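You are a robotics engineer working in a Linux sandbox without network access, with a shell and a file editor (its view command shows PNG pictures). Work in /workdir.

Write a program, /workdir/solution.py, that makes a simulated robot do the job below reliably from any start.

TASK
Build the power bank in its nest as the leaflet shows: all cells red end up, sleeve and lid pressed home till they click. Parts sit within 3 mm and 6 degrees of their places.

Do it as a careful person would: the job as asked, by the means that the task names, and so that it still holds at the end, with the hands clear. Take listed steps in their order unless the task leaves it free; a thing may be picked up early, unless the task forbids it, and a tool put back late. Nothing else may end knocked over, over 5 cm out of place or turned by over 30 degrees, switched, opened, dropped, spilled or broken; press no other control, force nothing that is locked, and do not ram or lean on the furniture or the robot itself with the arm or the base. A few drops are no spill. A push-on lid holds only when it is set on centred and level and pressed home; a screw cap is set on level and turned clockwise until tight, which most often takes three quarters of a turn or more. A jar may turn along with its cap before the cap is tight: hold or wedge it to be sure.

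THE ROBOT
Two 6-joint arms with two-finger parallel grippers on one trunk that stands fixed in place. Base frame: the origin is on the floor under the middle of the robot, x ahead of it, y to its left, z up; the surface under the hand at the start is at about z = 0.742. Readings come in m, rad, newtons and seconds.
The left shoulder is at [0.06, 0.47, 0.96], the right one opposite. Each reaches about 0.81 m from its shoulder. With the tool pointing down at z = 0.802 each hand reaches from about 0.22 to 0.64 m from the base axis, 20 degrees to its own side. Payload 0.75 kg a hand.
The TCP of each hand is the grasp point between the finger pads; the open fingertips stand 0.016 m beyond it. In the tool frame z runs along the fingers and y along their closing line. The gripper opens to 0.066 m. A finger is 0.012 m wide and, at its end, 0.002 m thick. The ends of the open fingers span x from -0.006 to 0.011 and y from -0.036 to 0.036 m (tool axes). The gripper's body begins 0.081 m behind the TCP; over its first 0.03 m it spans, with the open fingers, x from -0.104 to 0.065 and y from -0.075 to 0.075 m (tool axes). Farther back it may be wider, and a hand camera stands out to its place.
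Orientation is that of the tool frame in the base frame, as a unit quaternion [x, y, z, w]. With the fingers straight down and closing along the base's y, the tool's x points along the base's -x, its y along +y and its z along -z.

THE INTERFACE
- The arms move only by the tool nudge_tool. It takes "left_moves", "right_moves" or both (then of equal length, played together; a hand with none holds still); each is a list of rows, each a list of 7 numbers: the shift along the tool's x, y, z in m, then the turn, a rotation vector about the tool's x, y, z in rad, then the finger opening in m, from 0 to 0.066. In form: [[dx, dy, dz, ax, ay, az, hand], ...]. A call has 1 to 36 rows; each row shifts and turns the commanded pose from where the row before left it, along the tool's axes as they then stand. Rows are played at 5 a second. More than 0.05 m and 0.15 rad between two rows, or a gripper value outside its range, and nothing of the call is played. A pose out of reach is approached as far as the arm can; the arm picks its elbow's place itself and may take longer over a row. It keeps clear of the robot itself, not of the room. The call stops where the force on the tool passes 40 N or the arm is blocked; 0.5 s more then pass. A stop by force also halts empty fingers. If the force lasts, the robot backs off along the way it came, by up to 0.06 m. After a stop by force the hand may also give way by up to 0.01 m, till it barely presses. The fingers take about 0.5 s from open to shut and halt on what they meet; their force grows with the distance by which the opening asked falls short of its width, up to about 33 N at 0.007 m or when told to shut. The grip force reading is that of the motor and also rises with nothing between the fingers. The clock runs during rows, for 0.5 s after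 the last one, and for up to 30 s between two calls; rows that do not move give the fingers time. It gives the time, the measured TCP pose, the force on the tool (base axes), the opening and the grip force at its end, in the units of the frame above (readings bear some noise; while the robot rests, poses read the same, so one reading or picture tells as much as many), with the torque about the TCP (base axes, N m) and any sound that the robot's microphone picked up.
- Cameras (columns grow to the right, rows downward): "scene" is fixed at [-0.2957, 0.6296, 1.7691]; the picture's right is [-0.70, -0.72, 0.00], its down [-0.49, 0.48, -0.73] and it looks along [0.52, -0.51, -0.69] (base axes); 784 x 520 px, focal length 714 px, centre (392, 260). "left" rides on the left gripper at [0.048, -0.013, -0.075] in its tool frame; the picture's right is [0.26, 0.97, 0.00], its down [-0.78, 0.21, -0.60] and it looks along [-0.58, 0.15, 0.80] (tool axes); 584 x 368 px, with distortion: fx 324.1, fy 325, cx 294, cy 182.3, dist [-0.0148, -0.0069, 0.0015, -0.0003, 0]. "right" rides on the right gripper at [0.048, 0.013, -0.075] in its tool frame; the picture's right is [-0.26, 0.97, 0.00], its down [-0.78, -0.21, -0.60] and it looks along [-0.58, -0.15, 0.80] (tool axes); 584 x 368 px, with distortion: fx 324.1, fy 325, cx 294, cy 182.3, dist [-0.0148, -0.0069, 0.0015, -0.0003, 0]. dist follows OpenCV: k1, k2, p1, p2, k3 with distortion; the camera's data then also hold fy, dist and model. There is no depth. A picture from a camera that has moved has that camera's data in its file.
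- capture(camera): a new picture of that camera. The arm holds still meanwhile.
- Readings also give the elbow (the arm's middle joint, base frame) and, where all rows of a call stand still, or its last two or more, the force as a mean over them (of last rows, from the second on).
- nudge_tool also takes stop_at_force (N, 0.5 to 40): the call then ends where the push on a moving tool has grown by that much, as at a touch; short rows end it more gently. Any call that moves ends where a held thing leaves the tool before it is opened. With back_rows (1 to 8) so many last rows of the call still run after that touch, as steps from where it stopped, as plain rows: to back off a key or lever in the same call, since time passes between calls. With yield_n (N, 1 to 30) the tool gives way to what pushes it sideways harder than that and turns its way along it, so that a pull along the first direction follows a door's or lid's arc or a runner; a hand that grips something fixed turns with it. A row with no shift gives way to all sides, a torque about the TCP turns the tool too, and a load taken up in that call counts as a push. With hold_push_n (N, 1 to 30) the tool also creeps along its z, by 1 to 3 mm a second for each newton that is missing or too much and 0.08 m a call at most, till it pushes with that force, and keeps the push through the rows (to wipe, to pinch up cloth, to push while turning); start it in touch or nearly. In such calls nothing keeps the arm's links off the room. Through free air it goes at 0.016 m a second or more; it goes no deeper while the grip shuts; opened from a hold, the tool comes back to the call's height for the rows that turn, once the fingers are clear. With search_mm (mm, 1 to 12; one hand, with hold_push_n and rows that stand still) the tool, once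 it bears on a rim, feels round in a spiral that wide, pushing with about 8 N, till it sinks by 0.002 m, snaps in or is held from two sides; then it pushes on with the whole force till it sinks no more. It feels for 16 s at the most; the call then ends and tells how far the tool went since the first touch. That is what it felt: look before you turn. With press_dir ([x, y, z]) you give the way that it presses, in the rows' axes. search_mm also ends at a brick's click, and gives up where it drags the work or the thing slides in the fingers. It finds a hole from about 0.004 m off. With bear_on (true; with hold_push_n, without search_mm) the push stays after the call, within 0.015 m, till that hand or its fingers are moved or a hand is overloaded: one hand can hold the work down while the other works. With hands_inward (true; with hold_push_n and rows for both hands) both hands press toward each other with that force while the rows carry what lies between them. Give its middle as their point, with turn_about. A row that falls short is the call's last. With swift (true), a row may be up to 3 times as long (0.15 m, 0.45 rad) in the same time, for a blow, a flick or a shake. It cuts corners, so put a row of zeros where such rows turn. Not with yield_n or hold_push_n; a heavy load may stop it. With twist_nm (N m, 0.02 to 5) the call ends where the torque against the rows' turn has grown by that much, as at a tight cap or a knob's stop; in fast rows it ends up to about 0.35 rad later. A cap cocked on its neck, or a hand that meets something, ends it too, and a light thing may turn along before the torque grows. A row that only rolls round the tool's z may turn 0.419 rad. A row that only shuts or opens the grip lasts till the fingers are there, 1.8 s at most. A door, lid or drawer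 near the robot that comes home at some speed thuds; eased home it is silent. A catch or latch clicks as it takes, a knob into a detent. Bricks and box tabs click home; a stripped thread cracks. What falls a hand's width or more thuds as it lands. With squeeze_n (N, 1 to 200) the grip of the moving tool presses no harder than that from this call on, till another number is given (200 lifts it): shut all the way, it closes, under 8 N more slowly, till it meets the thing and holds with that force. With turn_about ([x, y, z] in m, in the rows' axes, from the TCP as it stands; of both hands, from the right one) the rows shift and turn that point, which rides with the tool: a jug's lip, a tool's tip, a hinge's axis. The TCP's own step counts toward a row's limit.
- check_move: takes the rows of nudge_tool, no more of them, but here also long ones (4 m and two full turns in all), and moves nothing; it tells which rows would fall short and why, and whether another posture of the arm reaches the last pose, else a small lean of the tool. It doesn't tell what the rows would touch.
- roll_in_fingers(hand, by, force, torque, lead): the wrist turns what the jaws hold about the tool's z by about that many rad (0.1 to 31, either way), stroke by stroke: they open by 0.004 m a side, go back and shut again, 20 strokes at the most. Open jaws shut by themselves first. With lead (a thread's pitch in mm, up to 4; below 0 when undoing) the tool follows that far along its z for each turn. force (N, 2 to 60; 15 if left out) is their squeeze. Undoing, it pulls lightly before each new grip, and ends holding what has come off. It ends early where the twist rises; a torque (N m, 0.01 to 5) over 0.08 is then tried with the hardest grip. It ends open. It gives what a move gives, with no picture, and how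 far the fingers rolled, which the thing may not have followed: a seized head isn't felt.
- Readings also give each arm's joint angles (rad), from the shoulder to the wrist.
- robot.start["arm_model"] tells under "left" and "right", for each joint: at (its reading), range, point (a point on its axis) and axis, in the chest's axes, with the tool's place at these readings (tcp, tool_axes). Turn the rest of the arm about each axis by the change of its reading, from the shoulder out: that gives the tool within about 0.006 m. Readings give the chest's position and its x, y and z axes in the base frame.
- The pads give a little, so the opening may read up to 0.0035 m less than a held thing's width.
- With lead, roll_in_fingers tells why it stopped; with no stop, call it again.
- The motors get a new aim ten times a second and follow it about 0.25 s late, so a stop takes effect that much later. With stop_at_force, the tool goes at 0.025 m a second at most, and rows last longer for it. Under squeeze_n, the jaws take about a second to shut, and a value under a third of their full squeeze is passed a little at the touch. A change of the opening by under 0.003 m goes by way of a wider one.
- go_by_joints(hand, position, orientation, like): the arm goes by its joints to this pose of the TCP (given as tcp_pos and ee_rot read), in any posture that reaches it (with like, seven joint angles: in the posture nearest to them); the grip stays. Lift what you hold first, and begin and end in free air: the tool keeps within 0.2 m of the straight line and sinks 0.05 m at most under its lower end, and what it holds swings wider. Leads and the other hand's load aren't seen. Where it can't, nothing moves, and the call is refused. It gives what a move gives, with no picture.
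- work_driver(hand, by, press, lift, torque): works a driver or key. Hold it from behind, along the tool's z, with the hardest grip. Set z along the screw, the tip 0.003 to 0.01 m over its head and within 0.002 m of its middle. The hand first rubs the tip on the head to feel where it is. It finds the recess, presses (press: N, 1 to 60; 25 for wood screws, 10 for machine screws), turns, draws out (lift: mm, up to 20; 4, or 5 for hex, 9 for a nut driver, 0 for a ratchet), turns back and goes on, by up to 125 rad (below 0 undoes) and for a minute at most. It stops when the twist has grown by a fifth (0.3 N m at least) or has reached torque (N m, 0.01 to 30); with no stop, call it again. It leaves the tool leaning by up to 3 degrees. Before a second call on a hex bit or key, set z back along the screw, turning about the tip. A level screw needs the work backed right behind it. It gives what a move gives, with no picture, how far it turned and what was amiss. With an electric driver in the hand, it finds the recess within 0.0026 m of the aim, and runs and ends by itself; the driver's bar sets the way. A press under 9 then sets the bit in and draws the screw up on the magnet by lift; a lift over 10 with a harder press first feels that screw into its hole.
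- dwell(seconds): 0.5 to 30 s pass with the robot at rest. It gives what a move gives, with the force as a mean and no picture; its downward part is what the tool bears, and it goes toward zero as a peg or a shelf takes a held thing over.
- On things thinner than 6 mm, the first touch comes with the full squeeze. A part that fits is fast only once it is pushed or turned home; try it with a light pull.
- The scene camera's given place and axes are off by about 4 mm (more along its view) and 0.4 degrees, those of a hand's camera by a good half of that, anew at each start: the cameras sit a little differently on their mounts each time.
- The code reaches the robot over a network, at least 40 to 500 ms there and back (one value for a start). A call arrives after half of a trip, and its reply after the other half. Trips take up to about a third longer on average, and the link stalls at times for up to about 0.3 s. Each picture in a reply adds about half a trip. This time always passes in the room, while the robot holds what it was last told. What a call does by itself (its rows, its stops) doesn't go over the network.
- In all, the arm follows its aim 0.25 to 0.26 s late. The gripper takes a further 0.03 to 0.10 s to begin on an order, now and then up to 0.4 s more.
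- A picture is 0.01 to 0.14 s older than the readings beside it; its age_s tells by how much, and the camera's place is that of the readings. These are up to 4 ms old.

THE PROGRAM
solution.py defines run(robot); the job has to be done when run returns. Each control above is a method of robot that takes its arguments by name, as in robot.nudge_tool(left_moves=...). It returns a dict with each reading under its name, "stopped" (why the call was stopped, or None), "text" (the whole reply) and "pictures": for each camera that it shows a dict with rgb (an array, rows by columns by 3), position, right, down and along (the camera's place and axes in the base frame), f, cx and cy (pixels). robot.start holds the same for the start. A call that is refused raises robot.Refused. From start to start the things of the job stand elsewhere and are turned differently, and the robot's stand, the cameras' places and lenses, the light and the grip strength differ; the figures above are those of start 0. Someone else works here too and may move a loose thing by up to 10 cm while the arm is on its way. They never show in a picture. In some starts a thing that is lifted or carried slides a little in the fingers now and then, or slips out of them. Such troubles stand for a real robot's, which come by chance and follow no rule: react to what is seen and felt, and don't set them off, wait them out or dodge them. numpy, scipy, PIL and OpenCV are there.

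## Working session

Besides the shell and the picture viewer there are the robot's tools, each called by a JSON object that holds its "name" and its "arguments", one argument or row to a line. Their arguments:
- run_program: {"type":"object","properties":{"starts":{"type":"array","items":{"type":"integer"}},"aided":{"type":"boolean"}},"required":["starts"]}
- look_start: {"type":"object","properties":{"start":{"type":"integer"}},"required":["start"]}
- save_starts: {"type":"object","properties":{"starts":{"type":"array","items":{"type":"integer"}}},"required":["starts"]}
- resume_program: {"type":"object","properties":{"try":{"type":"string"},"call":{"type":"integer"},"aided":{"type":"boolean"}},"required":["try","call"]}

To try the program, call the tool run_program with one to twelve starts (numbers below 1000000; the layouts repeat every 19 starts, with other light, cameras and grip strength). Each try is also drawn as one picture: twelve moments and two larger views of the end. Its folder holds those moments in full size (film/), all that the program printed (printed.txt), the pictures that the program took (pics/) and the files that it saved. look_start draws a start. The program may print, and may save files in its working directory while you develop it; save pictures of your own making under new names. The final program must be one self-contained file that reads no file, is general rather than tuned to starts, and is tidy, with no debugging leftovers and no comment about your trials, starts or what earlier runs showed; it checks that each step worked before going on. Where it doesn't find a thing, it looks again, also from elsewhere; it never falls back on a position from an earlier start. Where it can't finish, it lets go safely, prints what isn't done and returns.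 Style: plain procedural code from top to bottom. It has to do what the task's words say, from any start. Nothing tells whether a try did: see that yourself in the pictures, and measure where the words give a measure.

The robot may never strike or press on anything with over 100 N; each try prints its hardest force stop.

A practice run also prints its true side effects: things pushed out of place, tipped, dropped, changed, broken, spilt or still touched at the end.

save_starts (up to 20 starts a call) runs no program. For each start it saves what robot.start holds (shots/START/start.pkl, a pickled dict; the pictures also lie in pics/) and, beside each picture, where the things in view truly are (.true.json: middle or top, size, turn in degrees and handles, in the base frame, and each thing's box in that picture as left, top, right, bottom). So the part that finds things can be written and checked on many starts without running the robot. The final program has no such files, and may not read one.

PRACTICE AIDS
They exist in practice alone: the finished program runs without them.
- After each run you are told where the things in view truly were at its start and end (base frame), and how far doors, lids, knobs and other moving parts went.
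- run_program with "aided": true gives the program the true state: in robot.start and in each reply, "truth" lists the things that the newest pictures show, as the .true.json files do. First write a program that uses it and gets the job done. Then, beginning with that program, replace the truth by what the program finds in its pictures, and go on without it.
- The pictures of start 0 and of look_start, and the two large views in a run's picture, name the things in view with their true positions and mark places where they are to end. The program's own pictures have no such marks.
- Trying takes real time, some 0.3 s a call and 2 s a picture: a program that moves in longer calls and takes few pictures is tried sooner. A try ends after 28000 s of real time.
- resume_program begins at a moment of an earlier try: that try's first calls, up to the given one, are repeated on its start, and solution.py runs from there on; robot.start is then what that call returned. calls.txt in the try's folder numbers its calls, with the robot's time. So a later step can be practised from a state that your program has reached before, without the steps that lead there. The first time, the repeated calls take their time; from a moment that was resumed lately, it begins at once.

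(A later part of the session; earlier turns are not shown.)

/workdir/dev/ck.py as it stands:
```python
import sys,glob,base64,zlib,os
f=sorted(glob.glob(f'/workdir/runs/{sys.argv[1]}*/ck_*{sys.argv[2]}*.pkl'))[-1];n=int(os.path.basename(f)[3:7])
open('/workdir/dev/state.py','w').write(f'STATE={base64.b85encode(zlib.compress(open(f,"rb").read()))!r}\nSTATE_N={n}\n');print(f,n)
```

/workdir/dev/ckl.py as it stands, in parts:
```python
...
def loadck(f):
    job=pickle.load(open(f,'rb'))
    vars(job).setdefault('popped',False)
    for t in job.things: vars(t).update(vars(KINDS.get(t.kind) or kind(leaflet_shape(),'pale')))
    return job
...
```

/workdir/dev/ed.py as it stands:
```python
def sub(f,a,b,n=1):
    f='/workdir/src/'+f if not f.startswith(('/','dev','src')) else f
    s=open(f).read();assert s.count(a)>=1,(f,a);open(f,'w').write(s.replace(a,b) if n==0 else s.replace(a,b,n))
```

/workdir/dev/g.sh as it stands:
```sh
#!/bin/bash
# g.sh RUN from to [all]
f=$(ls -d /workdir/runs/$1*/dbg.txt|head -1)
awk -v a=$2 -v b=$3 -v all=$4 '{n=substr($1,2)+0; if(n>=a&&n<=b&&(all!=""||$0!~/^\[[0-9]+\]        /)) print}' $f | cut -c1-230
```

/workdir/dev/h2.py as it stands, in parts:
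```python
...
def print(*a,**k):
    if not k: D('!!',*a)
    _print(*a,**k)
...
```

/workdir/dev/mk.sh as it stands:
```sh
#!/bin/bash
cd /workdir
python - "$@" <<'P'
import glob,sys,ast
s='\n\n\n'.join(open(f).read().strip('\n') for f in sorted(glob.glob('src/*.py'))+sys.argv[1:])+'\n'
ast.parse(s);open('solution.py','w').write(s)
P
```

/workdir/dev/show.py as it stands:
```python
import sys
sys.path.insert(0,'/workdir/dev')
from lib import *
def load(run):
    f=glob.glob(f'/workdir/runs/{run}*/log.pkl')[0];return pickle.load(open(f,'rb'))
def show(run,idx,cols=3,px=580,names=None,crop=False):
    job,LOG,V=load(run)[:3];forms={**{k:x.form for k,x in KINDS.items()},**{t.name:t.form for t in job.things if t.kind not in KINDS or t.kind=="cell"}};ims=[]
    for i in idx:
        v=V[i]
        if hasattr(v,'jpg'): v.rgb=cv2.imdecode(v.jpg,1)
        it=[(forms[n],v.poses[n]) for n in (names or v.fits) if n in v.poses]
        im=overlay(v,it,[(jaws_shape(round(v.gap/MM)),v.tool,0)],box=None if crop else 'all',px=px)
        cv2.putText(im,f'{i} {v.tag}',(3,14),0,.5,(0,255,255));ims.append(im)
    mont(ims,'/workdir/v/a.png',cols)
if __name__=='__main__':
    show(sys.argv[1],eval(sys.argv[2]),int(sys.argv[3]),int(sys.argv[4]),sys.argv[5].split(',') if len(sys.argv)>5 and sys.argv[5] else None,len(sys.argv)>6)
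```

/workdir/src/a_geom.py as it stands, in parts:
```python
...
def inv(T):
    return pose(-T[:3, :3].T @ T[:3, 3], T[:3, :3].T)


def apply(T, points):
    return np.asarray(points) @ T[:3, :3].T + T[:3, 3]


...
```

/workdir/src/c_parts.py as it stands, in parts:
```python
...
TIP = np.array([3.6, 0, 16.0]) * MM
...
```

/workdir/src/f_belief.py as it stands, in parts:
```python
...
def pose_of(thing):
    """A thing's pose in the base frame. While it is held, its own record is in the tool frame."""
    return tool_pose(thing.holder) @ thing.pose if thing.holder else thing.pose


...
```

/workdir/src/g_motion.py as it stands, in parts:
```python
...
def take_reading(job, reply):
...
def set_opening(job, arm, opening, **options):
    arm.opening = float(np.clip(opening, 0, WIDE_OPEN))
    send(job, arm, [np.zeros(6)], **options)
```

```bash
cd /workdir; dev/g.sh 073_start139 748 925 | cut -c1-200 | head -70; python dev/ck.py 072_start139 0780; dev/mk.sh dev/h2.py dev/state.py
```

```text
[748]   way sleeve  seat  right cost 3.9 final True tilt 24 camup True tip 0.0 0.0 57.0 lift 2 to 454.4 -2.7 755.4 t 0.3
[748] == sleeve at 322.1 -330.7 781.5 yaw 18 tilt 0 right final True t 977
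[752]   look0r: sleeve 0.92/1.0/1.1
[755]   look1r: sleeve 0.82/1.0/0.2
[765]   look2r: 
[765]   SWUNG -10.3 1.3 20.6 -0.6 0.1 -1.1
[765]     load 0.91/0.9 True
[765]   held -9.4 1.3 19.1 -0.6 0.3 -1.2 gap 0.0529
[768]   look3r: 
[768]     load 0.91/0.9 True
[771]   look4r: 
[771]     load 0.91/0.9 True
[775]   at -0.3 -0.7 1.9 0.1 -0.0 -0.3 lift 0.002 p 0.9
[780]   LOSE sleeve at 322.7 -330.4 781.2 yaw 18 tilt 0
[782]   face 320.0 -330.0 747.0 None right
[783]   look5r: lid 0.98/0.2/0.7
[785]   face 380.0 -330.0 747.0 None right
[786]   look6r: lid 0.98/0.5/0.2
[788]   face 280.0 -320.0 747.0 None right
[789]   look7r: nest 0.90/0.3/0.0 lid 0.98/0.3/0.4
[791]   face 410.0 -300.0 747.0 None right
[792]   look8r: lid 0.96/0.7/0.0
[794]   face 320.0 -340.0 747.0 None right
[795]   look9r: nest? 0.94/0.1/0.0
[795]   FOUND sleeve at 320.8 -330.8 781.7 yaw 18 tilt 1
[797]   face 320.8 -330.8 781.7 sleeve right
[798]   look10r: sleeve 0.86/1.0/0.9
[798]   way sleeve  seat  right cost 4.0 final True tilt 24 camup True tip 0.0 -0.0 57.0 lift 2 to 454.5 -2.7 755.4 t 0.3
[798] == sleeve at 321.4 -330.4 781.6 yaw 18 tilt 1 right final True t 1041
[801]   look11r: sleeve 0.93/1.0/0.9
[804]   look12r: sleeve 0.83/0.9/0.2
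[813]   look13r: 
[813]     load 0.84/0.8 True
[813]   held -0.4 0.4 -1.0 -0.4 0.0 -0.2 gap 0.0531
[813]   way sleeve held seat  right cost 3.3 final True tilt 24 camup True tip -0.8 0.0 56.2 lift 2 to 454.5 -2.7 755.4 t 0.3
[816]   look14r: nest 0.79/0.6/0.0
[816]     load 0.87/0.8 True
[819]   look15r: nest 0.78/0.5/0.0
[819]     load 0.82/0.8 True
[825]     load 0.84/0.8 True
[825]   look16r: sleeve 0.84/0.8/0.0 nest 0.78/0.4/0.0
[846]   at 0.6 0.0 2.4 1.1 -1.5 -0.5 lift 0.002 p -1.1
[847]       push 1 0.9 0.3 2.0 1.3 -1.6 -0.5 p -0.3 F 3.0 3.2 5.4 lead 0.5 -3.5 -6.1 -3.3 3.7 3.3 dq -0.5 0.2 1.7 2.6 -3.6 -3.3
[848]       push 1.5 1.1 0.2 1.8 1.2 -1.6 -0.6 p 0.6 F 4.7 3.2 6.6 lead 0.2 -2.3 -5.3 -2.1 4.5 1.2 dq -0.2 0.6 1.5 0.9 -4.2 -1.2
[849]       push 2 1.1 0.2 1.7 1.2 -1.6 -0.6 p 1.8 F -1.6 -1.2 6.9 lead 0.1 -0.5 -5.2 -2.3 5.5 -0.4 dq -0.1 0.5 2.0 0.8 -4.9 0.4
[850]       push 3.5 0.8 0.3 1.5 1.3 -1.4 -0.8 p 4.7 F -7.2 -6.1 6.0 lead 0.7 2.8 -3.0 -5.9 5.2 -1.2 dq -0.7 1.3 1.4 3.3 -3.8 1.2
[851]    heard snap
[851]       push 5 0.3 0.3 1.1 1.2 -1.4 -0.6 p 7.9 F 6.1 6.4 12.8 lead -0.1 6.3 0.5 -5.6 3.4 -0.7 dq 0.1 2.6 -0.3 1.9 -1.2 0.7
[857]   look17r: nest 0.98/0.2/0.0 sleeve 0.76/0.7/1.2
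[857]   OFF sleeve red -0.8 -0.6 75.4 yaw 0.9 0.92/0.9
[857]   OFF sleeve button -12.7 -0.9 79.1 yaw 2.2 0.87/1.0
[857]   way lid  seat  right cost 4.1 final True tilt 24 camup True tip 0.0 0.0 7.5 lift 2 to 454.5 -3.5 831.2 t 0.3
[857] == lid at 336.7 -129.1 748.5 yaw 109 tilt 0 right final True t 1106
[860]   look18r: lid 0.90/1.0/0.5
[863]   look19r: nest? 1.00/0.0/0.0 lid 0.88/0.9/0.2
[872]   look20r: 
[872]     load 0.70/0.9 True
[872]   held 1.6 -0.1 -3.4 -0.2 -0.3 -0.1 gap 0.0531
[872]   way lid held seat  right cost 3.6 final True tilt 24 camup True tip 0.1 0.1 3.8 lift 2 to 454.5 -3.5 831.2 t 0.2
[875]   look21r: 
[875]     load 0.68/0.9 True
[878]   look22r: nest? 1.00/0.0/0.0
[878]     load 0.75/0.9 True
[882]     load 0.78/0.9 True
[882]   look23r: lid 0.78/0.9/0.0 nest? 1.00/0.0/0.0
[893]   at 0.4 0.4 3.0 -0.4 0.2 0.0 lift 0.0025 p 0.2
[899]   look24r: nest 0.99/0.2/0.0 lid 0.77/1.0/1.8
[899]   sits True 0.3 -0.0 1.7 -0.1 0.9 0.2
[899] == press lid 11
[902]   look25r: nest 1.00/0.2/0.0
/workdir/runs/072_start139/ck_0780.pkl 780
```

{"name": "resume_program", "arguments": {
  "try": "runs/072_start139",
  "call": 780
}}

```text
start 139: the program ran to its end; ended at 4889 s after 1914 calls; force stops 0; side effects: none; picture: runs/074_start139/film.png
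truly, at the start (base frame, m): bottom cap middle [0.381, 0.144, 0.749], turned -37.0 degrees; green contact board middle [0.464, -0.216, 0.756], turned -87.0 degrees; cell cage middle [0.37, 0.306, 0.782], turned 65.0 degrees; cell middle [0.297, 0.27, 0.774], turned -86.0 degrees; cell middle [0.632, 0.286, 0.772], turned 39.0 degrees; cell middle [0.465, 0.265, 0.779], turned -10.0 degrees; cell middle [0.465, 0.225, 0.779], turned 30.0 degrees; cell middle [0.465, 0.185, 0.779], turned 70.0 degrees; cell middle [0.325, 0.064, 0.774], turned -103.0 degrees; blue contact board middle [0.47, -0.316, 0.759], turned -87.0 degrees; red control board middle [0.476, -0.415, 0.76], turned -87.0 degrees; power button middle [0.357, -0.002, 0.748], turned 52.0 degrees; sleeve middle [0.321, -0.328, 0.781], turned -161.0 degrees; port lid middle [0.333, -0.127, 0.749], turned 110.0 degrees; cell stand middle [0.465, 0.245, 0.753], turned -90.0 degrees; board rest middle [0.47, -0.316, 0.748], turned -87.0 degrees
truly, at the end (base frame, m): bottom cap middle [0.451, 0.001, 0.755], turned 90.0 degrees; green contact board middle [0.451, 0.001, 0.757], turned -90.0 degrees; cell cage middle [0.357, 0.161, 0.782], turned -91.0 degrees; cell middle [0.068, 0.216, 0.055], turned -110.0 degrees; cell middle [0.353, 0.297, 0.751], turned -106.0 degrees; cell middle [0.397, 0.35, 0.751], turned 8.0 degrees; cell middle [0.442, 0.06, 0.762], turned -15.0 degrees; cell middle [0.369, 0.355, 0.751], turned -174.0 degrees; blue contact board middle [0.357, 0.162, 0.781], turned 87.0 degrees; red control board middle [0.358, 0.162, 0.79], turned 90.0 degrees; power button middle [0.44, -0.092, 0.748], turned -9.0 degrees; sleeve middle [0.407, -0.385, 0.772], turned -101.0 degrees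; port lid middle [0.333, -0.127, 0.749], turned 110.0 degrees; charger middle [0.293, -0.675, 0.753], turned -90.0 degrees; board rest middle [0.47, -0.316, 0.748], turned -87.0 degrees; cable box middle [0.39, -0.675, 0.749], turned -92.0 degrees
Setback: no way is found to take the sleeve to its place.
Setback: the button is not where it was.
Setback: no way is found to take the button to its place.
Setback: the red is not where it was.
Setback: the fingers do not get round the red.
Setback: no way is found to take the blue to its place.
Setback: no way is found to take the blue to its place.
Setback: the red is not where it was.
Setback: no way is found to take the blue to its place.
Setback: no way is found to take the blue to its place.
Setback: no way is found to take the blue to its place.
Setback: no way is found to take the blue to its place.
Setback: the left arm did not get there (it stands off its aim).
Setback: no way is found to take the blue to its place.
Setback: no way is found to take the blue to its place.
Setback: no way is found to take the blue to its place.
Setback: no way is found to take the blue to its place.
Setback: no way is found to take the blue to its place.
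Setback: no way is found to take the blue to its place.
left ['blue', 'red', 'button', 'sleeve', 'lid']
<thud> KNOCKED button~ KNOCKED red~ KNOCKED red~ red~ <thud> red~ red~ red~ | calls 2694 views 592 cpu 1191 MB 255
```

```bash
cd /workdir; dev/g.sh 074_start139 780 900 | cut -c1-200 | head -70
```

```text
[784]   face 454.1 -2.4 798.1 sleeve left
[785]   look0l: nest 0.95/0.3/0.0 lid 0.90/0.8/0.1 sleeve? 0.28/0.8/0.0
[785]   LOSE sleeve at 454.1 -2.4 798.1 yaw -91 tilt 1
[787]   face 520.0 -20.0 747.0 None left
[788]   look1l: nest 0.98/0.3/0.0 lid 0.83/0.3/0.2
[790]   face 380.0 10.0 747.0 None left
[791]   look2l: nest 0.84/0.7/0.0 lid 0.91/0.9/0.1
[793]    heard thud
[794]   face 490.0 -90.0 747.0 None right
[795]   look3r: nest 0.66/0.5/0.0
[798]   face 430.0 90.0 747.0 None left
[799]   look4l: nest 0.86/0.7/0.0
[801]   face 500.0 190.0 747.0 None left
[802]   look5l: nest 0.80/0.8/0.0 lid 0.92/0.9/0.0
[804]   face 470.0 100.0 747.0 None left
[805]   look6l: nest 0.80/0.8/0.0 lid 0.94/0.9/0.0
[808]   face 480.0 -140.0 747.0 None right
[809]   look7r: nest? 0.59/0.3/0.0
[809] !! Setback: no way is found to take the sleeve to its place.
[811]   face 520.0 -10.0 747.0 None right
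[812]   look8r: nest? 0.49/0.3/0.0
[814]   face 510.0 -60.0 747.0 None right
[815]   look9r: nest? 0.39/0.3/0.0
[817]   face 500.0 -100.0 747.0 None right
[818]   look10r: nest? 0.38/0.3/0.0
[821]   face 510.0 270.0 747.0 None left
[822]   look11l: 
[824]   face 470.2 243.4 753.4 None left
[825]   look12l: nest 0.85/0.8/0.0 lid 0.92/1.0/0.1
[827]   face 470.7 243.4 752.6 None left
[828]   look13l: nest 0.80/0.8/0.0 lid 0.85/1.0/0.0
[830]   face 470.2 202.8 752.6 None left
[831]   look14l: nest 0.82/0.6/0.0 lid? 0.88/0.1/0.0
[833]   face 470.2 202.8 752.6 None left
[834]   look15l: nest 0.70/0.6/0.0 lid 0.89/1.0/0.1
[836]   face 470.8 283.4 753.4 None left
[837]   look16l: nest 0.84/0.5/0.0 lid 0.91/1.0/0.0
[837]   FOUND stand at 470.6 243.6 753.0 yaw 89 tilt 0
[839]   face 470.6 243.6 753.0 stand left
[840]   look17l: nest 0.82/0.6/0.1 stand 0.98/0.9/0.2
[843]   face 450.0 120.0 747.0 None right
[844]   look18r: nest? 0.57/0.2/0.1 stand 0.99/0.9/0.3
[847]   face 440.0 260.0 747.0 None left
[848]   look19l: stand 1.00/0.7/0.1
[850]   face 440.0 90.0 747.0 None left
[851]   look20l: nest 0.84/0.3/0.1 stand 0.99/1.0/0.2
[853]   face 290.0 390.0 747.0 None left
[854]   look21l: 
[857]   face 290.0 -70.0 747.0 None right
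[858]   look22r: nest 0.65/0.4/0.0 stand 0.99/1.0/0.1 lid 0.93/0.9/0.1
[861]   face 440.0 100.0 747.0 None left
[862]   look23l: nest 0.85/0.6/0.0 stand 0.99/0.9/0.1
[865]   face 510.0 -310.0 747.0 None right
[866]   look24r: 
[868]   face 490.0 -170.0 747.0 None right
[869]   look25r: nest? 0.14/0.2/0.0
[871]   face 410.0 -380.0 747.0 None right
[872]   look26r: 
[872]   FOUND sleeve at 409.1 -387.6 770.6 yaw -102 tilt 93
[874]   face 409.1 -387.6 770.6 sleeve right
[875]   look27r: sleeve 0.66/0.9/0.2
[877]   face 443.5 -4.4 846.2 button right
[878]   look28r: nest? 0.74/0.1/0.0 button? 0.27/1.0/0.0
[880]   face 443.5 -4.4 846.2 button right
[881]   look29r: nest? 0.43/0.1/0.0 button? 0.04/1.0/0.0
[881]   LOSE button at 443.5 -4.4 840.4 yaw -89 tilt 0
[881] == KNOCKED
[883]   face 520.0 -20.0 747.0 None right
[884]   look30r: nest 0.77/0.6/0.1 stand 0.99/0.7/0.1
[887]   face 519.7 58.3 798.6 None left
```

```bash
cd /workdir; python dev/show.py 074_start139 "[0,1,2,3,4,5]" 3 520; sed -n 778,796p runs/074_start139/calls.txt | cut -c1-200
```

```text
778 1016.1 s nudge_tool
779 1017.0 s nudge_tool
780 1017.9 s nudge_tool
781 1018.9 s go_by_joints
782 1024.2 s nudge_tool
783 1029.3 s nudge_tool
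784 1030.2 s go_by_joints
785 1030.5 s capture
786 1033.9 s nudge_tool
787 1034.8 s go_by_joints
788 1035.0 s capture
789 1037.8 s nudge_tool
790 1038.7 s go_by_joints
791 1039.0 s capture
792 1044.6 s nudge_tool
793 1049.1 s nudge_tool
794 1050.0 s go_by_joints
795 1050.2 s capture
796 1055.3 s nudge_tool
```

View /workdir/v/a.png

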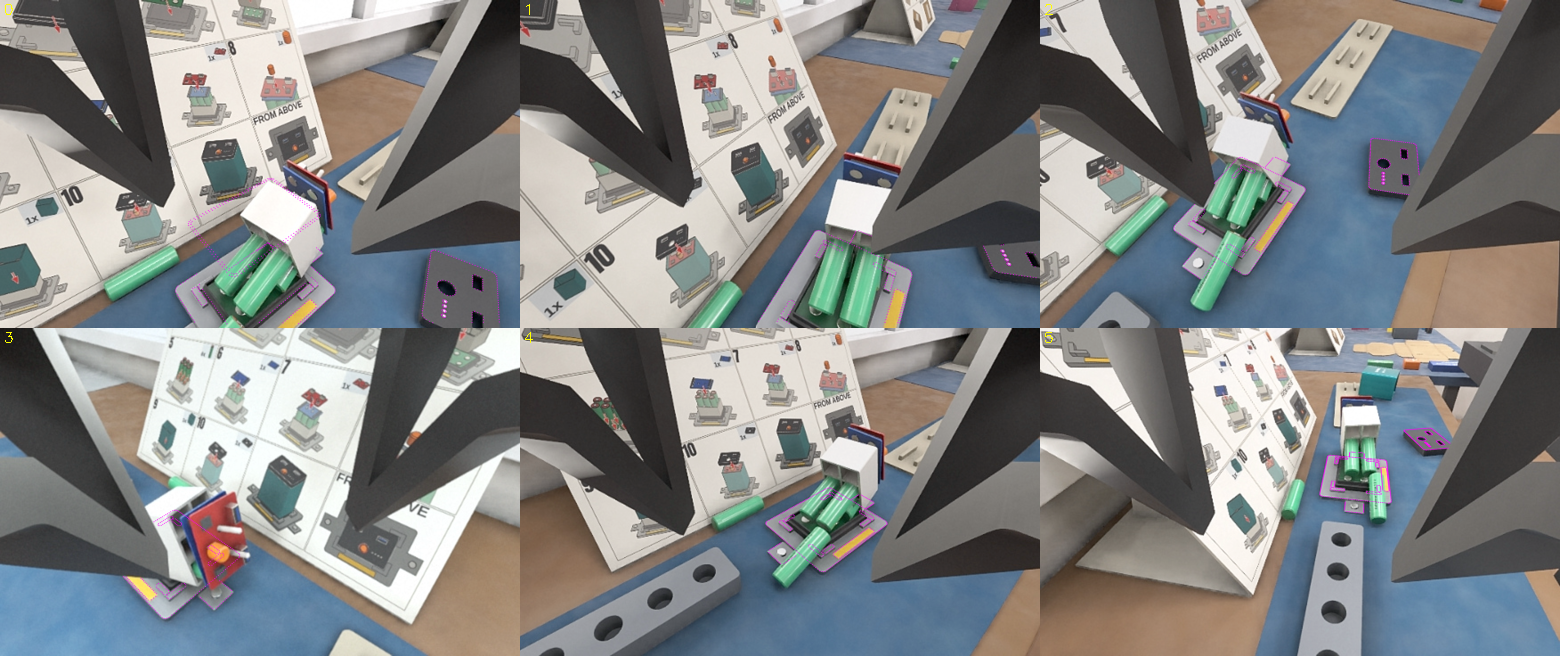

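```bash
cd /workdir; python - <<'P'
import sys;sys.path.insert(0,'dev')
from ckl import *
job=loadck('runs/072_start139/ck_0780.pkl')
print(job.reply['text'])
a=job.arms['right'];t=job.named['sleeve'];print(a.gap,a.opening,t.holder is a,apply(inv(t.pose),TIP)*1e3,pose_of(t)[:3,3])
P
sed -n 778,790p runs/072_start139/calls.txt; ls runs/074_start139/ runs/074_start139/film | head -40; grep -h "held thing left" runs/0[4-7]*/dbg.txt | grep STOP | wc -l
```

```text
t: 1018.4
left_tcp_pos: [0.2748, 0.448, 1.0097]
left_ee_rot: [0.049, 0.996, -0.003, 0.069]
left_wrist_force: [2.4, 0.3, 0.2]
left_moment: [-0.03, -0.02, -0.02]
left_opening: 0.0657
left_finger_force: 0.1
left_joint angles: [0.106, -0.56, 0.0, 2.258, -0.003, 1.306, 0.009]
left_elbow: [-0.0481, 0.481, 1.246]
right_tcp_pos: [0.4472, -0.0023, 0.8808]
right_ee_rot: [0.691, 0.698, 0.14, -0.122]
right_wrist_force: [-2.1, -1.9, -0.1]
right_moment: [-0.01, -0.07, -0.01]
right_opening: 0.0
right_finger_force: 26.3
right_joint angles: [0.801, 0.796, 0.0, 0.981, 0.272, 1.091, 2.267]
right_elbow: [0.2379, -0.2861, 1.1281]
right joints allow a turn about the tool's z of: [0.698, -5.236]
chest position: [0.0001, -0.0001, 0.9599]
chest axes: [[1.0, 0.0, 0.0], [0.0, 1.0, 0.0], [0.0, 0.0, 1.0]]
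stopped in row 1 (right hand): the held thing left the tool; the commanded pose is now the measured one
0.0 0.0 True [-2.65 -0.01 79.26] [ 0.45 -0.    0.79]
778 1016.6 s nudge_tool
779 1017.5 s nudge_tool
780 1018.4 s nudge_tool
781 1019.4 s go_by_joints
782 1024.8 s nudge_tool
783 1029.7 s nudge_tool
784 1030.6 s go_by_joints
785 1030.8 s capture
786 1035.2 s nudge_tool
787 1036.1 s go_by_joints
788 1036.3 s capture
789 1044.5 s nudge_tool
790 1049.5 s nudge_tool
runs/074_start139/:
calls.txt
ck_0780.pkl
ck_0809.pkl
ck_0881.pkl
ck_0911.pkl
ck_0936.pkl
ck_0990.pkl
ck_1009.pkl
ck_1024.pkl
ck_1141.pkl
ck_1287.pkl
ck_1377.pkl
ck_1467.pkl
ck_1563.pkl
ck_1653.pkl
ck_1743.pkl
ck_1833.pkl
ck_1923.pkl
ck_2041.pkl
ck_2141.pkl
ck_2233.pkl
ck_2323.pkl
ck_2415.pkl
ck_2505.pkl
ck_2599.pkl
ck_2693.pkl
ck_2694.pkl
dbg.txt
film
film.png
log.pkl
pics
printed.txt
solution.py

runs/074_start139/film:
00_977s.png
01_1144s.png
02_1342s.png
15
```

```bash
cd /workdir; cat > solution.py <<'P'
def run(robot):
    print(robot.start["right_opening"], robot.start["right_finger_force"], robot.start["stopped"])
P
python - <<'P'
import sys; sys.path.insert(0,'dev')
from ed import sub
sub('dev/h2.py','''            s.n+=1
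''','''            s.n+=1
            if s.n>(STATE_N+300 if STATE else 2000): raise RuntimeError('dev call limit')
''')
P
dev/g.sh 073_start139 825 846 all | cut -c1-100
```

```text
[825]     load 0.84/0.8 True
[825]   look16r: sleeve 0.84/0.8/0.0 nest 0.78/0.4/0.0
[825]        0.4 0.5 -91.2 p -14.5 s 3.1 F 2.9 -24.6 -8.1
[826]        -0.5 -0.7 -91.7 p -10.9 s 3.3 F 3.3 -23.6 1.0
[827]        -1.0 -2.1 -89.6 p -9.6 s 0.0 F 1.6 -24.1 4.9
[828]        1.8 0.1 -84.8 p -14.4 s 2.5  -3.0 -29.7 0.8
[829]        1.6 -0.1 -84.0 p -12.7 s 2.5  -4.1 -23.9 -4.4
[830]        0.4 -0.2 -84.0 p -10.2 s 2.5  -3.8 -19.3 -5.2
[831]        -0.9 0.0 -83.0 p -8.8 s 2.5  -2.8 -17.2 -4.8
[832]        -1.2 0.1 -81.6 p -7.7 s 8.0  3.2 -17.1 -1.5
[833]        -1.3 0.2 -74.9 p -6.4 s 8.0  3.6 -13.6 -4.4
[834]        -0.6 -0.7 -70.1 p -3.3 s 7.3  2.7 -9.2 -2.8
[835]        0.7 0.4 -63.3 p -2.7 s 6.7  2.4 -4.5 -9.5
[836]        -0.1 -0.2 -56.5 p -2.8 s 6.8  2.1 -4.5 -10.2
[837]        0.4 0.3 -49.9 p -2.6 s 6.6  2.1 -3.2 -11.8
[838]        -0.1 0.1 -42.6 p -3.3 s 7.3  1.9 -4.3 -12.4
[839]        0.6 0.7 -35.5 p -3.1 s 7.1  2.2 -2.0 -15.9
[840]        -0.4 -0.1 -28.9 p -2.6 s 6.6  2.3 -3.2 -12.1
[841]        -0.1 0.2 -22.7 p -2.1 s 6.1  2.5 -1.3 -14.1
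[842]        -0.1 0.2 -15.0 p -3.7 s 6.5  2.8 -5.7 -10.9
[843]        -0.4 -0.3 -9.3 p -2.9 s 3.7  3.2 -4.5 -11.3
[844]        -0.5 -0.4 -6.8 p -1.7 s 2.5  3.3 -4.4 -7.2
[845]        -0.5 0.2 -4.4 p -1.6 s 2.5  3.3 -3.0 -9.6
[846]   at 0.6 0.0 2.4 1.1 -1.5 -0.5 lift 0.002 p -1.1
```

{"name": "resume_program", "arguments": {
  "try": "runs/072_start139",
  "call": 780
}}

```text
start 139: the program ran to its end; ended at 1018 s after 0 calls; force stops 0; side effects: wb sleeve is still touched; wb sleeve does not stay where it was left; picture: runs/075_start139/film.png
truly, at the start (base frame, m): bottom cap middle [0.381, 0.144, 0.749], turned -37.0 degrees; green contact board middle [0.464, -0.216, 0.756], turned -87.0 degrees; cell cage middle [0.37, 0.306, 0.782], turned 65.0 degrees; cell middle [0.297, 0.27, 0.774], turned -86.0 degrees; cell middle [0.632, 0.286, 0.772], turned 39.0 degrees; cell middle [0.465, 0.265, 0.779], turned -10.0 degrees; cell middle [0.465, 0.225, 0.779], turned 30.0 degrees; cell middle [0.465, 0.185, 0.779], turned 70.0 degrees; cell middle [0.325, 0.064, 0.774], turned -103.0 degrees; blue contact board middle [0.47, -0.316, 0.759], turned -87.0 degrees; red control board middle [0.476, -0.415, 0.76], turned -87.0 degrees; power button middle [0.357, -0.002, 0.748], turned 52.0 degrees; sleeve middle [0.321, -0.328, 0.781], turned -161.0 degrees; port lid middle [0.333, -0.127, 0.749], turned 110.0 degrees; cell stand middle [0.465, 0.245, 0.753], turned -90.0 degrees; board rest middle [0.47, -0.316, 0.748], turned -87.0 degrees
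truly, at the end (base frame, m): bottom cap middle [0.45, 0.0, 0.755], turned 90.0 degrees; cell cage middle [0.451, 0.0, 0.797], turned 90.0 degrees; cell middle [0.44, 0.022, 0.791], turned 130.0 degrees; blue contact board middle [0.45, 0.001, 0.827], turned -90.0 degrees; red control board middle [0.45, 0.001, 0.836], turned -90.0 degrees; power button middle [0.439, 0.001, 0.84], turned 39.0 degrees; sleeve middle [0.45, 0.004, 0.85], turned 90.0 degrees; port lid middle [0.333, -0.127, 0.749], turned 110.0 degrees; leaflet middle [0.632, 0.0, 0.873], turned -90.0 degrees; cell stand middle [0.463, 0.246, 0.753], turned -90.0 degrees; board rest middle [0.47, -0.316, 0.748], turned -87.0 degrees
0.0531 33.5 None
```

```bash
cd /workdir; cat > dev/hook.py <<'P'
_restore=restore
def restore(robot):
    job=_restore(robot);arm=job.arms['right'];take_reading(job,robot.start)
    set_opening(job,arm,0.06);job.robot.dwell(seconds=0.5);set_opening(job,arm,0)
    return job
ORDER=ORDER[:13]
P
dev/mk.sh dev/h2.py dev/state.py dev/hook.py
```

```text
(no output)
```

{"name": "resume_program", "arguments": {
  "try": "runs/072_start139",
  "call": 780
}}

```text
start 139: the program ran to its end; ended at 1080 s after 36 calls; force stops 0; side effects: none; picture: runs/076_start139/film.png
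truly, at the start (base frame, m): bottom cap middle [0.381, 0.144, 0.749], turned -37.0 degrees; green contact board middle [0.464, -0.216, 0.756], turned -87.0 degrees; cell cage middle [0.37, 0.306, 0.782], turned 65.0 degrees; cell middle [0.297, 0.27, 0.774], turned -86.0 degrees; cell middle [0.632, 0.286, 0.772], turned 39.0 degrees; cell middle [0.465, 0.265, 0.779], turned -10.0 degrees; cell middle [0.465, 0.225, 0.779], turned 30.0 degrees; cell middle [0.465, 0.185, 0.779], turned 70.0 degrees; cell middle [0.325, 0.064, 0.774], turned -103.0 degrees; blue contact board middle [0.47, -0.316, 0.759], turned -87.0 degrees; red control board middle [0.476, -0.415, 0.76], turned -87.0 degrees; power button middle [0.357, -0.002, 0.748], turned 52.0 degrees; sleeve middle [0.321, -0.328, 0.781], turned -161.0 degrees; port lid middle [0.333, -0.127, 0.749], turned 110.0 degrees; cell stand middle [0.465, 0.245, 0.753], turned -90.0 degrees; board rest middle [0.47, -0.316, 0.748], turned -87.0 degrees
truly, at the end (base frame, m): cell cage middle [0.45, 0.0, 0.797], turned 90.0 degrees; blue contact board middle [0.449, -0.001, 0.827], turned -90.0 degrees; red control board middle [0.449, -0.001, 0.836], turned -90.0 degrees; power button middle [0.437, -0.001, 0.84], turned 38.0 degrees; sleeve middle [0.45, 0.0, 0.795], turned 89.0 degrees; port lid middle [0.333, -0.127, 0.749], turned 110.0 degrees; charger middle [0.293, -0.675, 0.753], turned -90.0 degrees; board rest middle [0.47, -0.316, 0.748], turned -87.0 degrees; boxed phone middle [0.17, -0.675, 0.75], turned -88.0 degrees; cable box middle [0.39, -0.675, 0.749], turned -92.0 degrees; cell stand middle [0.463, 0.246, 0.753], turned -90.0 degrees
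left ['a catch has not clicked']
[red -0.1 -0.7] S <snap> | calls 816 views 4 cpu 5 MB 164
```

```bash
cd /workdir; dev/mk.sh dev/h2.py
```

```text
(no output)
```

{"name": "run_program", "arguments": {
  "starts": [143,144,145,146,147,148]
}}

```text
start 143: the program ran to its end; ended at 1246 s after 771 calls; force stops 0; side effects: none; picture: runs/077_start143/film.png
truly, at the start (base frame, m): bottom cap middle [0.408, 0.102, 0.749], turned -59.0 degrees; green contact board middle [0.511, -0.262, 0.756], turned -88.0 degrees; cell cage middle [0.403, -0.097, 0.782], turned -100.0 degrees; cell middle [0.451, 0.326, 0.774], turned 41.0 degrees; cell middle [0.517, 0.207, 0.779], turned -46.0 degrees; cell middle [0.403, 0.209, 0.774], turned 28.0 degrees; cell middle [0.523, 0.128, 0.779], turned 34.0 degrees; cell middle [0.431, 0.005, 0.774], turned -50.0 degrees; cell middle [0.374, -0.172, 0.774], turned 123.0 degrees; blue contact board middle [0.514, -0.362, 0.759], turned -88.0 degrees; red control board middle [0.517, -0.462, 0.76], turned -88.0 degrees; power button middle [0.427, -0.173, 0.748], turned 152.0 degrees; sleeve middle [0.391, -0.382, 0.781], turned 44.0 degrees; port lid middle [0.452, -0.59, 0.748], turned 131.0 degrees; cell stand middle [0.522, 0.148, 0.753], turned -86.0 degrees; board rest middle [0.514, -0.362, 0.748], turned -88.0 degrees
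truly, at the end (base frame, m): bottom cap middle [0.5, -0.1, 0.755], turned 90.0 degrees; green contact board middle [0.5, -0.099, 0.757], turned -90.0 degrees; cell cage middle [0.5, -0.1, 0.797], turned -91.0 degrees; cell middle [0.489, -0.077, 0.791], turned 101.0 degrees; cell middle [0.511, -0.1, 0.791], turned -33.0 degrees; cell middle [0.511, -0.122, 0.791], turned 63.0 degrees; cell middle [0.489, -0.1, 0.791], turned -4.0 degrees; cell middle [0.511, -0.078, 0.791], turned -56.0 degrees; cell middle [0.489, -0.122, 0.791], turned 11.0 degrees; blue contact board middle [0.501, -0.1, 0.827], turned -91.0 degrees; red control board middle [0.5, -0.101, 0.836], turned -91.0 degrees; power button middle [0.489, -0.1, 0.84], turned 73.0 degrees; sleeve middle [0.5, -0.1, 0.795], turned -90.0 degrees; port lid middle [0.5, -0.1, 0.837], turned -90.0 degrees; board rest middle [0.514, -0.362, 0.748], turned -88.0 degrees; divider middle [0.412, 0.755, 0.787], turned 0.0 degrees
Setback: the green does not sit in its place.
Setback: the sleeve is not where it was.
The power bank is built; sleeve and lid have clicked.
cap~ cap green slide cage c1 c1 c3 c5 c4 c2 c6 blue red button sq3:0.4 sleeve <snap> [red -0.4 -1.2] lid P <snap> | calls 771 views 136 cpu 127 MB 283

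start 144: the program ran to its end; ended at 882 s after 691 calls; force stops 0; side effects: none; picture: runs/077_start144/film.png
truly, at the start (base frame, m): bottom cap middle [0.351, -0.169, 0.749], turned 156.0 degrees; green contact board middle [0.466, -0.207, 0.756], turned -90.0 degrees; cell cage middle [0.596, 0.358, 0.78], turned 39.0 degrees; cell middle [0.384, 0.383, 0.774], turned 2.0 degrees; cell middle [0.38, 0.254, 0.774], turned 91.0 degrees; cell middle [0.572, 0.246, 0.772], turned -178.0 degrees; cell middle [0.338, 0.146, 0.774], turned 29.0 degrees; cell middle [0.396, 0.128, 0.774], turned 176.0 degrees; cell middle [0.332, 0.042, 0.774], turned -18.0 degrees; blue contact board middle [0.466, -0.307, 0.759], turned -90.0 degrees; red control board middle [0.465, -0.407, 0.76], turned -90.0 degrees; power button middle [0.437, -0.089, 0.748], turned 2.0 degrees; sleeve middle [0.325, -0.448, 0.781], turned 17.0 degrees; port lid middle [0.318, -0.334, 0.749], turned -85.0 degrees; board rest middle [0.466, -0.307, 0.748], turned -90.0 degrees; cell stand middle [0.465, 0.245, 0.753], turned -90.0 degrees
truly, at the end (base frame, m): bottom cap middle [0.45, 0.0, 0.755], turned 90.0 degrees; cell cage middle [0.449, 0.001, 0.797], turned -90.0 degrees; cell middle [0.439, 0.023, 0.791], turned 124.0 degrees; cell middle [0.461, 0.022, 0.791], turned -101.0 degrees; cell middle [0.439, 0.001, 0.791], turned -128.0 degrees; cell middle [0.438, -0.021, 0.791], turned -21.0 degrees; blue contact board middle [0.449, 0.001, 0.827], turned -89.0 degrees; red control board middle [0.45, 0.0, 0.836], turned -91.0 degrees; power button middle [0.438, 0.0, 0.84], turned -53.0 degrees; sleeve middle [0.45, 0.0, 0.795], turned -90.0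 degrees; port lid middle [0.45, 0.0, 0.837], turned -90.0 degrees; charger middle [0.293, -0.675, 0.753], turned -90.0 degrees; board rest middle [0.466, -0.307, 0.748], turned -90.0 degrees; boxed phone middle [0.17, -0.675, 0.75], turned -88.0 degrees; cable box middle [0.39, -0.675, 0.749], turned -92.0 degrees; cell stand middle [0.465, 0.245, 0.753], turned -90.0 degrees
The power bank is built; sleeve and lid have clicked.
cap green cage c1 c6 c5 c3 c4 c2 blue red button sq24:-0.2 sleeve <snap> [red -0.8 -1.0] lid P <snap> | calls 691 views 122 cpu 123 MB 285

start 145: the program ran to its end; ended at 951 s after 767 calls; force stops 0; side effects: none; picture: runs/077_start145/film.png
truly, at the start (base frame, m): bottom cap middle [0.347, 0.163, 0.749], turned -80.0 degrees; green contact board middle [0.426, -0.199, 0.756], turned -86.0 degrees; cell cage middle [0.375, 0.253, 0.782], turned -1.0 degrees; cell middle [0.575, 0.343, 0.772], turned -66.0 degrees; cell middle [0.362, 0.335, 0.774], turned -109.0 degrees; cell middle [0.416, 0.165, 0.774], turned -59.0 degrees; cell middle [0.48, 0.2, 0.779], turned 31.0 degrees; cell middle [0.481, 0.16, 0.779], turned 71.0 degrees; cell middle [0.309, -0.186, 0.774], turned -64.0 degrees; blue contact board middle [0.434, -0.299, 0.759], turned -86.0 degrees; red control board middle [0.441, -0.398, 0.76], turned -86.0 degrees; power button middle [0.313, -0.275, 0.748], turned 61.0 degrees; sleeve middle [0.363, -0.079, 0.781], turned -73.0 degrees; port lid middle [0.322, 0.041, 0.749], turned 82.0 degrees; cell stand middle [0.48, 0.22, 0.753], turned -89.0 degrees; board rest middle [0.434, -0.299, 0.748], turned -86.0 degrees
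truly, at the end (base frame, m): bottom cap middle [0.45, 0.0, 0.755], turned -90.0 degrees; red control board middle [0.451, 0.0, 0.836], turned -90.0 degrees; power button middle [0.44, 0.0, 0.84], turned -134.0 degrees; sleeve middle [0.45, 0.0, 0.795], turned -90.0 degrees; port lid middle [0.45, 0.0, 0.837], turned -90.0 degrees; board rest middle [0.434, -0.299, 0.748], turned -86.0 degrees; charger middle [0.293, -0.675, 0.753], turned -90.0 degrees; boxed phone middle [0.17, -0.675, 0.75], turned -88.0 degrees; cable box middle [0.39, -0.675, 0.749], turned -92.0 degrees; cell stand middle [0.479, 0.221, 0.753], turned -89.0 degrees
Setback: the green does not sit in its place.
The power bank is built; sleeve and lid have clicked.
cap green slide cage c5 c1 c6 c4 c3 c2 blue red button sq3:-1.2 sleeve <snap> [red -0.3 0.4] lid P <snap> | calls 767 views 128 cpu 124 MB 291

start 146: the program ran to its end; ended at 1452 s after 958 calls; force stops 0; side effects: none; picture: runs/077_start146/film.png
truly, at the start (base frame, m): bottom cap middle [0.432, -0.032, 0.749], turned -178.0 degrees; green contact board middle [0.564, -0.253, 0.756], turned -93.0 degrees; cell cage middle [0.439, 0.199, 0.782], turned -103.0 degrees; cell middle [0.654, 0.352, 0.749], turned -89.0 degrees; cell middle [0.601, 0.189, 0.774], turned 24.0 degrees; cell middle [0.457, 0.131, 0.774], turned -51.0 degrees; cell middle [0.547, 0.166, 0.779], turned 30.0 degrees; cell middle [0.595, -0.029, 0.751], turned -90.0 degrees; cell middle [0.412, -0.128, 0.774], turned 163.0 degrees; blue contact board middle [0.559, -0.353, 0.759], turned -93.0 degrees; red control board middle [0.555, -0.453, 0.76], turned -93.0 degrees; power button middle [0.487, -0.203, 0.748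], turned -65.0 degrees; sleeve middle [0.442, -0.428, 0.781], turned 81.0 degrees; port lid middle [0.439, -0.284, 0.749], turned -115.0 degrees; cell stand middle [0.547, 0.186, 0.753], turned -90.0 degrees; board rest middle [0.559, -0.353, 0.748], turned -93.0 degrees
truly, at the end (base frame, m): bottom cap middle [0.551, -0.1, 0.755], turned -90.0 degrees; cell cage middle [0.551, -0.1, 0.797], turned -90.0 degrees; cell middle [0.561, -0.122, 0.791], turned -93.0 degrees; cell middle [0.562, -0.1, 0.791], turned -17.0 degrees; cell middle [0.539, -0.078, 0.791], turned -120.0 degrees; cell middle [0.54, -0.1, 0.791], turned -5.0 degrees; cell middle [0.539, -0.121, 0.791], turned -56.0 degrees; cell middle [0.562, -0.078, 0.791], turned -130.0 degrees; blue contact board middle [0.552, -0.101, 0.827], turned 90.0 degrees; red control board middle [0.552, -0.1, 0.836], turned -90.0 degrees; power button middle [0.54, -0.1, 0.84], turned -131.0 degrees; sleeve middle [0.551, -0.1, 0.795], turned 91.0 degrees; port lid middle [0.551, -0.1, 0.837], turned -89.0 degrees; divider middle [0.336, 0.755, 0.787], turned 0.0 degrees; divider middle [0.368, 0.755, 0.787], turned 0.0 degrees; board rest middle [0.559, -0.353, 0.748], turned -93.0 degrees
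The power bank is built; sleeve and lid have clicked.
c3~ c3~ c1~ c1~ cap green cage~ cage c1 c5 c3 c6 c2~ c2 c4~ c4 blue red button sq3:-0.2 sleeve <snap> [red -2.6 -0.6] lid P <snap> | calls 958 views 160 cpu 157 MB 288

start 147: the program ran to its end; ended at 984 s after 793 calls; force stops 0; side effects: none; picture: runs/077_start147/film.png
truly, at the start (base frame, m): bottom cap middle [0.35, 0.066, 0.749], turned 158.0 degrees; green contact board middle [0.464, -0.172, 0.756], turned -91.0 degrees; cell cage middle [0.316, 0.276, 0.782], turned -110.0 degrees; cell middle [0.338, 0.376, 0.774], turned -140.0 degrees; cell middle [0.465, 0.305, 0.779], turned -50.0 degrees; cell middle [0.33, 0.205, 0.774], turned 128.0 degrees; cell middle [0.56, 0.248, 0.749], turned 87.0 degrees; cell middle [0.328, 0.153, 0.774], turned -123.0 degrees; cell middle [0.412, 0.063, 0.756], turned -12.0 degrees; blue contact board middle [0.463, -0.272, 0.759], turned -91.0 degrees; red control board middle [0.461, -0.372, 0.76], turned -91.0 degrees; power button middle [0.357, -0.181, 0.748], turned 125.0 degrees; sleeve middle [0.323, -0.094, 0.781], turned -55.0 degrees; port lid middle [0.35, -0.362, 0.749], turned 4.0 degrees; cell stand middle [0.465, 0.245, 0.753], turned -90.0 degrees; board rest middle [0.463, -0.272, 0.748], turned -91.0 degrees
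truly, at the end (base frame, m): bottom cap middle [0.45, 0.0, 0.755], turned -90.0 degrees; red control board middle [0.45, 0.0, 0.836], turned -90.0 degrees; power button middle [0.438, -0.001, 0.84], turned 40.0 degrees; sleeve middle [0.45, 0.0, 0.795], turned -89.0 degrees; port lid middle [0.45, 0.0, 0.837], turned -89.0 degrees; charger middle [0.293, -0.675, 0.753], turned -90.0 degrees; boxed phone middle [0.17, -0.675, 0.75], turned -88.0 degrees; cable box middle [0.39, -0.675, 0.749], turned -92.0 degrees; board rest middle [0.463, -0.272, 0.748], turned -91.0 degrees; cell stand middle [0.464, 0.245, 0.753], turned -90.0 degrees
The power bank is built; sleeve and lid have clicked.
c4~ c1~ c1~ cap green cage c2 c4 c3 c1 c6 c5 blue red button sq3:-0.7 sleeve <snap> [red -1.5 -0.0] lid P <snap> | calls 793 views 136 cpu 143 MB 288

start 148: the program ran to its end; ended at 2574 s after 1931 calls; force stops 1, the hardest at 40 N; side effects: none; picture: runs/077_start148/film.png
truly, at the start (base frame, m): bottom cap middle [0.389, 0.363, 0.749], turned -12.0 degrees; green contact board middle [0.515, -0.22, 0.756], turned -90.0 degrees; cell cage middle [0.365, 0.049, 0.782], turned 159.0 degrees; cell middle [0.381, 0.247, 0.774], turned 92.0 degrees; cell middle [0.359, 0.188, 0.774], turned 72.0 degrees; cell middle [0.506, 0.233, 0.779], turned -4.0 degrees; cell middle [0.545, 0.193, 0.774], turned -171.0 degrees; cell middle [0.342, 0.111, 0.774], turned -84.0 degrees; cell middle [0.499, -0.034, 0.781], turned -36.0 degrees; blue contact board middle [0.515, -0.32, 0.759], turned -90.0 degrees; red control board middle [0.515, -0.42, 0.76], turned -90.0 degrees; power button middle [0.39, -0.17, 0.748], turned -171.0 degrees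; sleeve middle [0.357, -0.057, 0.781], turned -78.0 degrees; port lid middle [0.391, -0.242, 0.749], turned -57.0 degrees; cell stand middle [0.508, 0.214, 0.753], turned -84.0 degrees; leaflet middle [0.669, -0.035, 0.873], turned -89.0 degrees
truly, at the end (base frame, m): bottom cap middle [0.5, -0.05, 0.755], turned 90.0 degrees; green contact board middle [0.501, -0.049, 0.757], turned -90.0 degrees; cell cage middle [0.501, -0.05, 0.797], turned -90.0 degrees; cell middle [0.489, -0.028, 0.791], turned 180.0 degrees; cell middle [0.512, -0.072, 0.791], turned 149.0 degrees; cell middle [0.49, -0.049, 0.791], turned 12.0 degrees; cell middle [0.511, -0.05, 0.791], turned 102.0 degrees; cell middle [0.511, -0.028, 0.791], turned -117.0 degrees; cell middle [0.49, -0.072, 0.791], turned 33.0 degrees; power button middle [0.49, -0.05, 0.84], turned 104.0 degrees; sleeve middle [0.5, -0.05, 0.795], turned -89.0 degrees; port lid middle [0.5, -0.05, 0.837], turned -89.0 degrees; board rest middle [0.515, -0.32, 0.748], turned -90.0 degrees; charger middle [0.343, -0.725, 0.753], turned -90.0 degrees; boxed phone middle [0.22, -0.725, 0.75], turned -88.0 degrees; cable box middle [0.44, -0.725, 0.749], turned -92.0 degrees
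Setback: the cap does not go into its place.
Setback: the cap does not go into its place.
Setback: the cap does not go into its place.
Setback: the cap does not sit in its place.
Setback: the green does not sit in its place.
Setback: no way is found to take the green to its place.
Setback: the left arm did not get there (stopped in row 7 (left hand): the held thing left the tool; the commanded pose is now the measured one).
Setback: no way is found to take the cap to its place.
Setback: the cap is not where it was.
Setback: the cap is not where it was.
Setback: the left arm did not get there (stopped in row 1 (left hand): the force on the tool passed its limit at 40 N (the readings are from after the stop); the commanded pose is now the measured one).
Setback: the left arm did not get there (stopped in row 5 (left hand): the held thing left the tool; the commanded pose is now the measured one).
The power bank is built; sleeve and lid have clicked.
c4~ cap cap~ cap cap cap~ cap cap green KNOCKED cap~ slide cap~ cap~ cap~ cap~ cap cage~ green~ green green cage c4 c5 c6 c3 c1 c2 blue red button sq3:0.2 sleeve <snap> [red 0.8 0.3] lid P <snap> | calls 1931 views 313 cpu 420 MB 280
```

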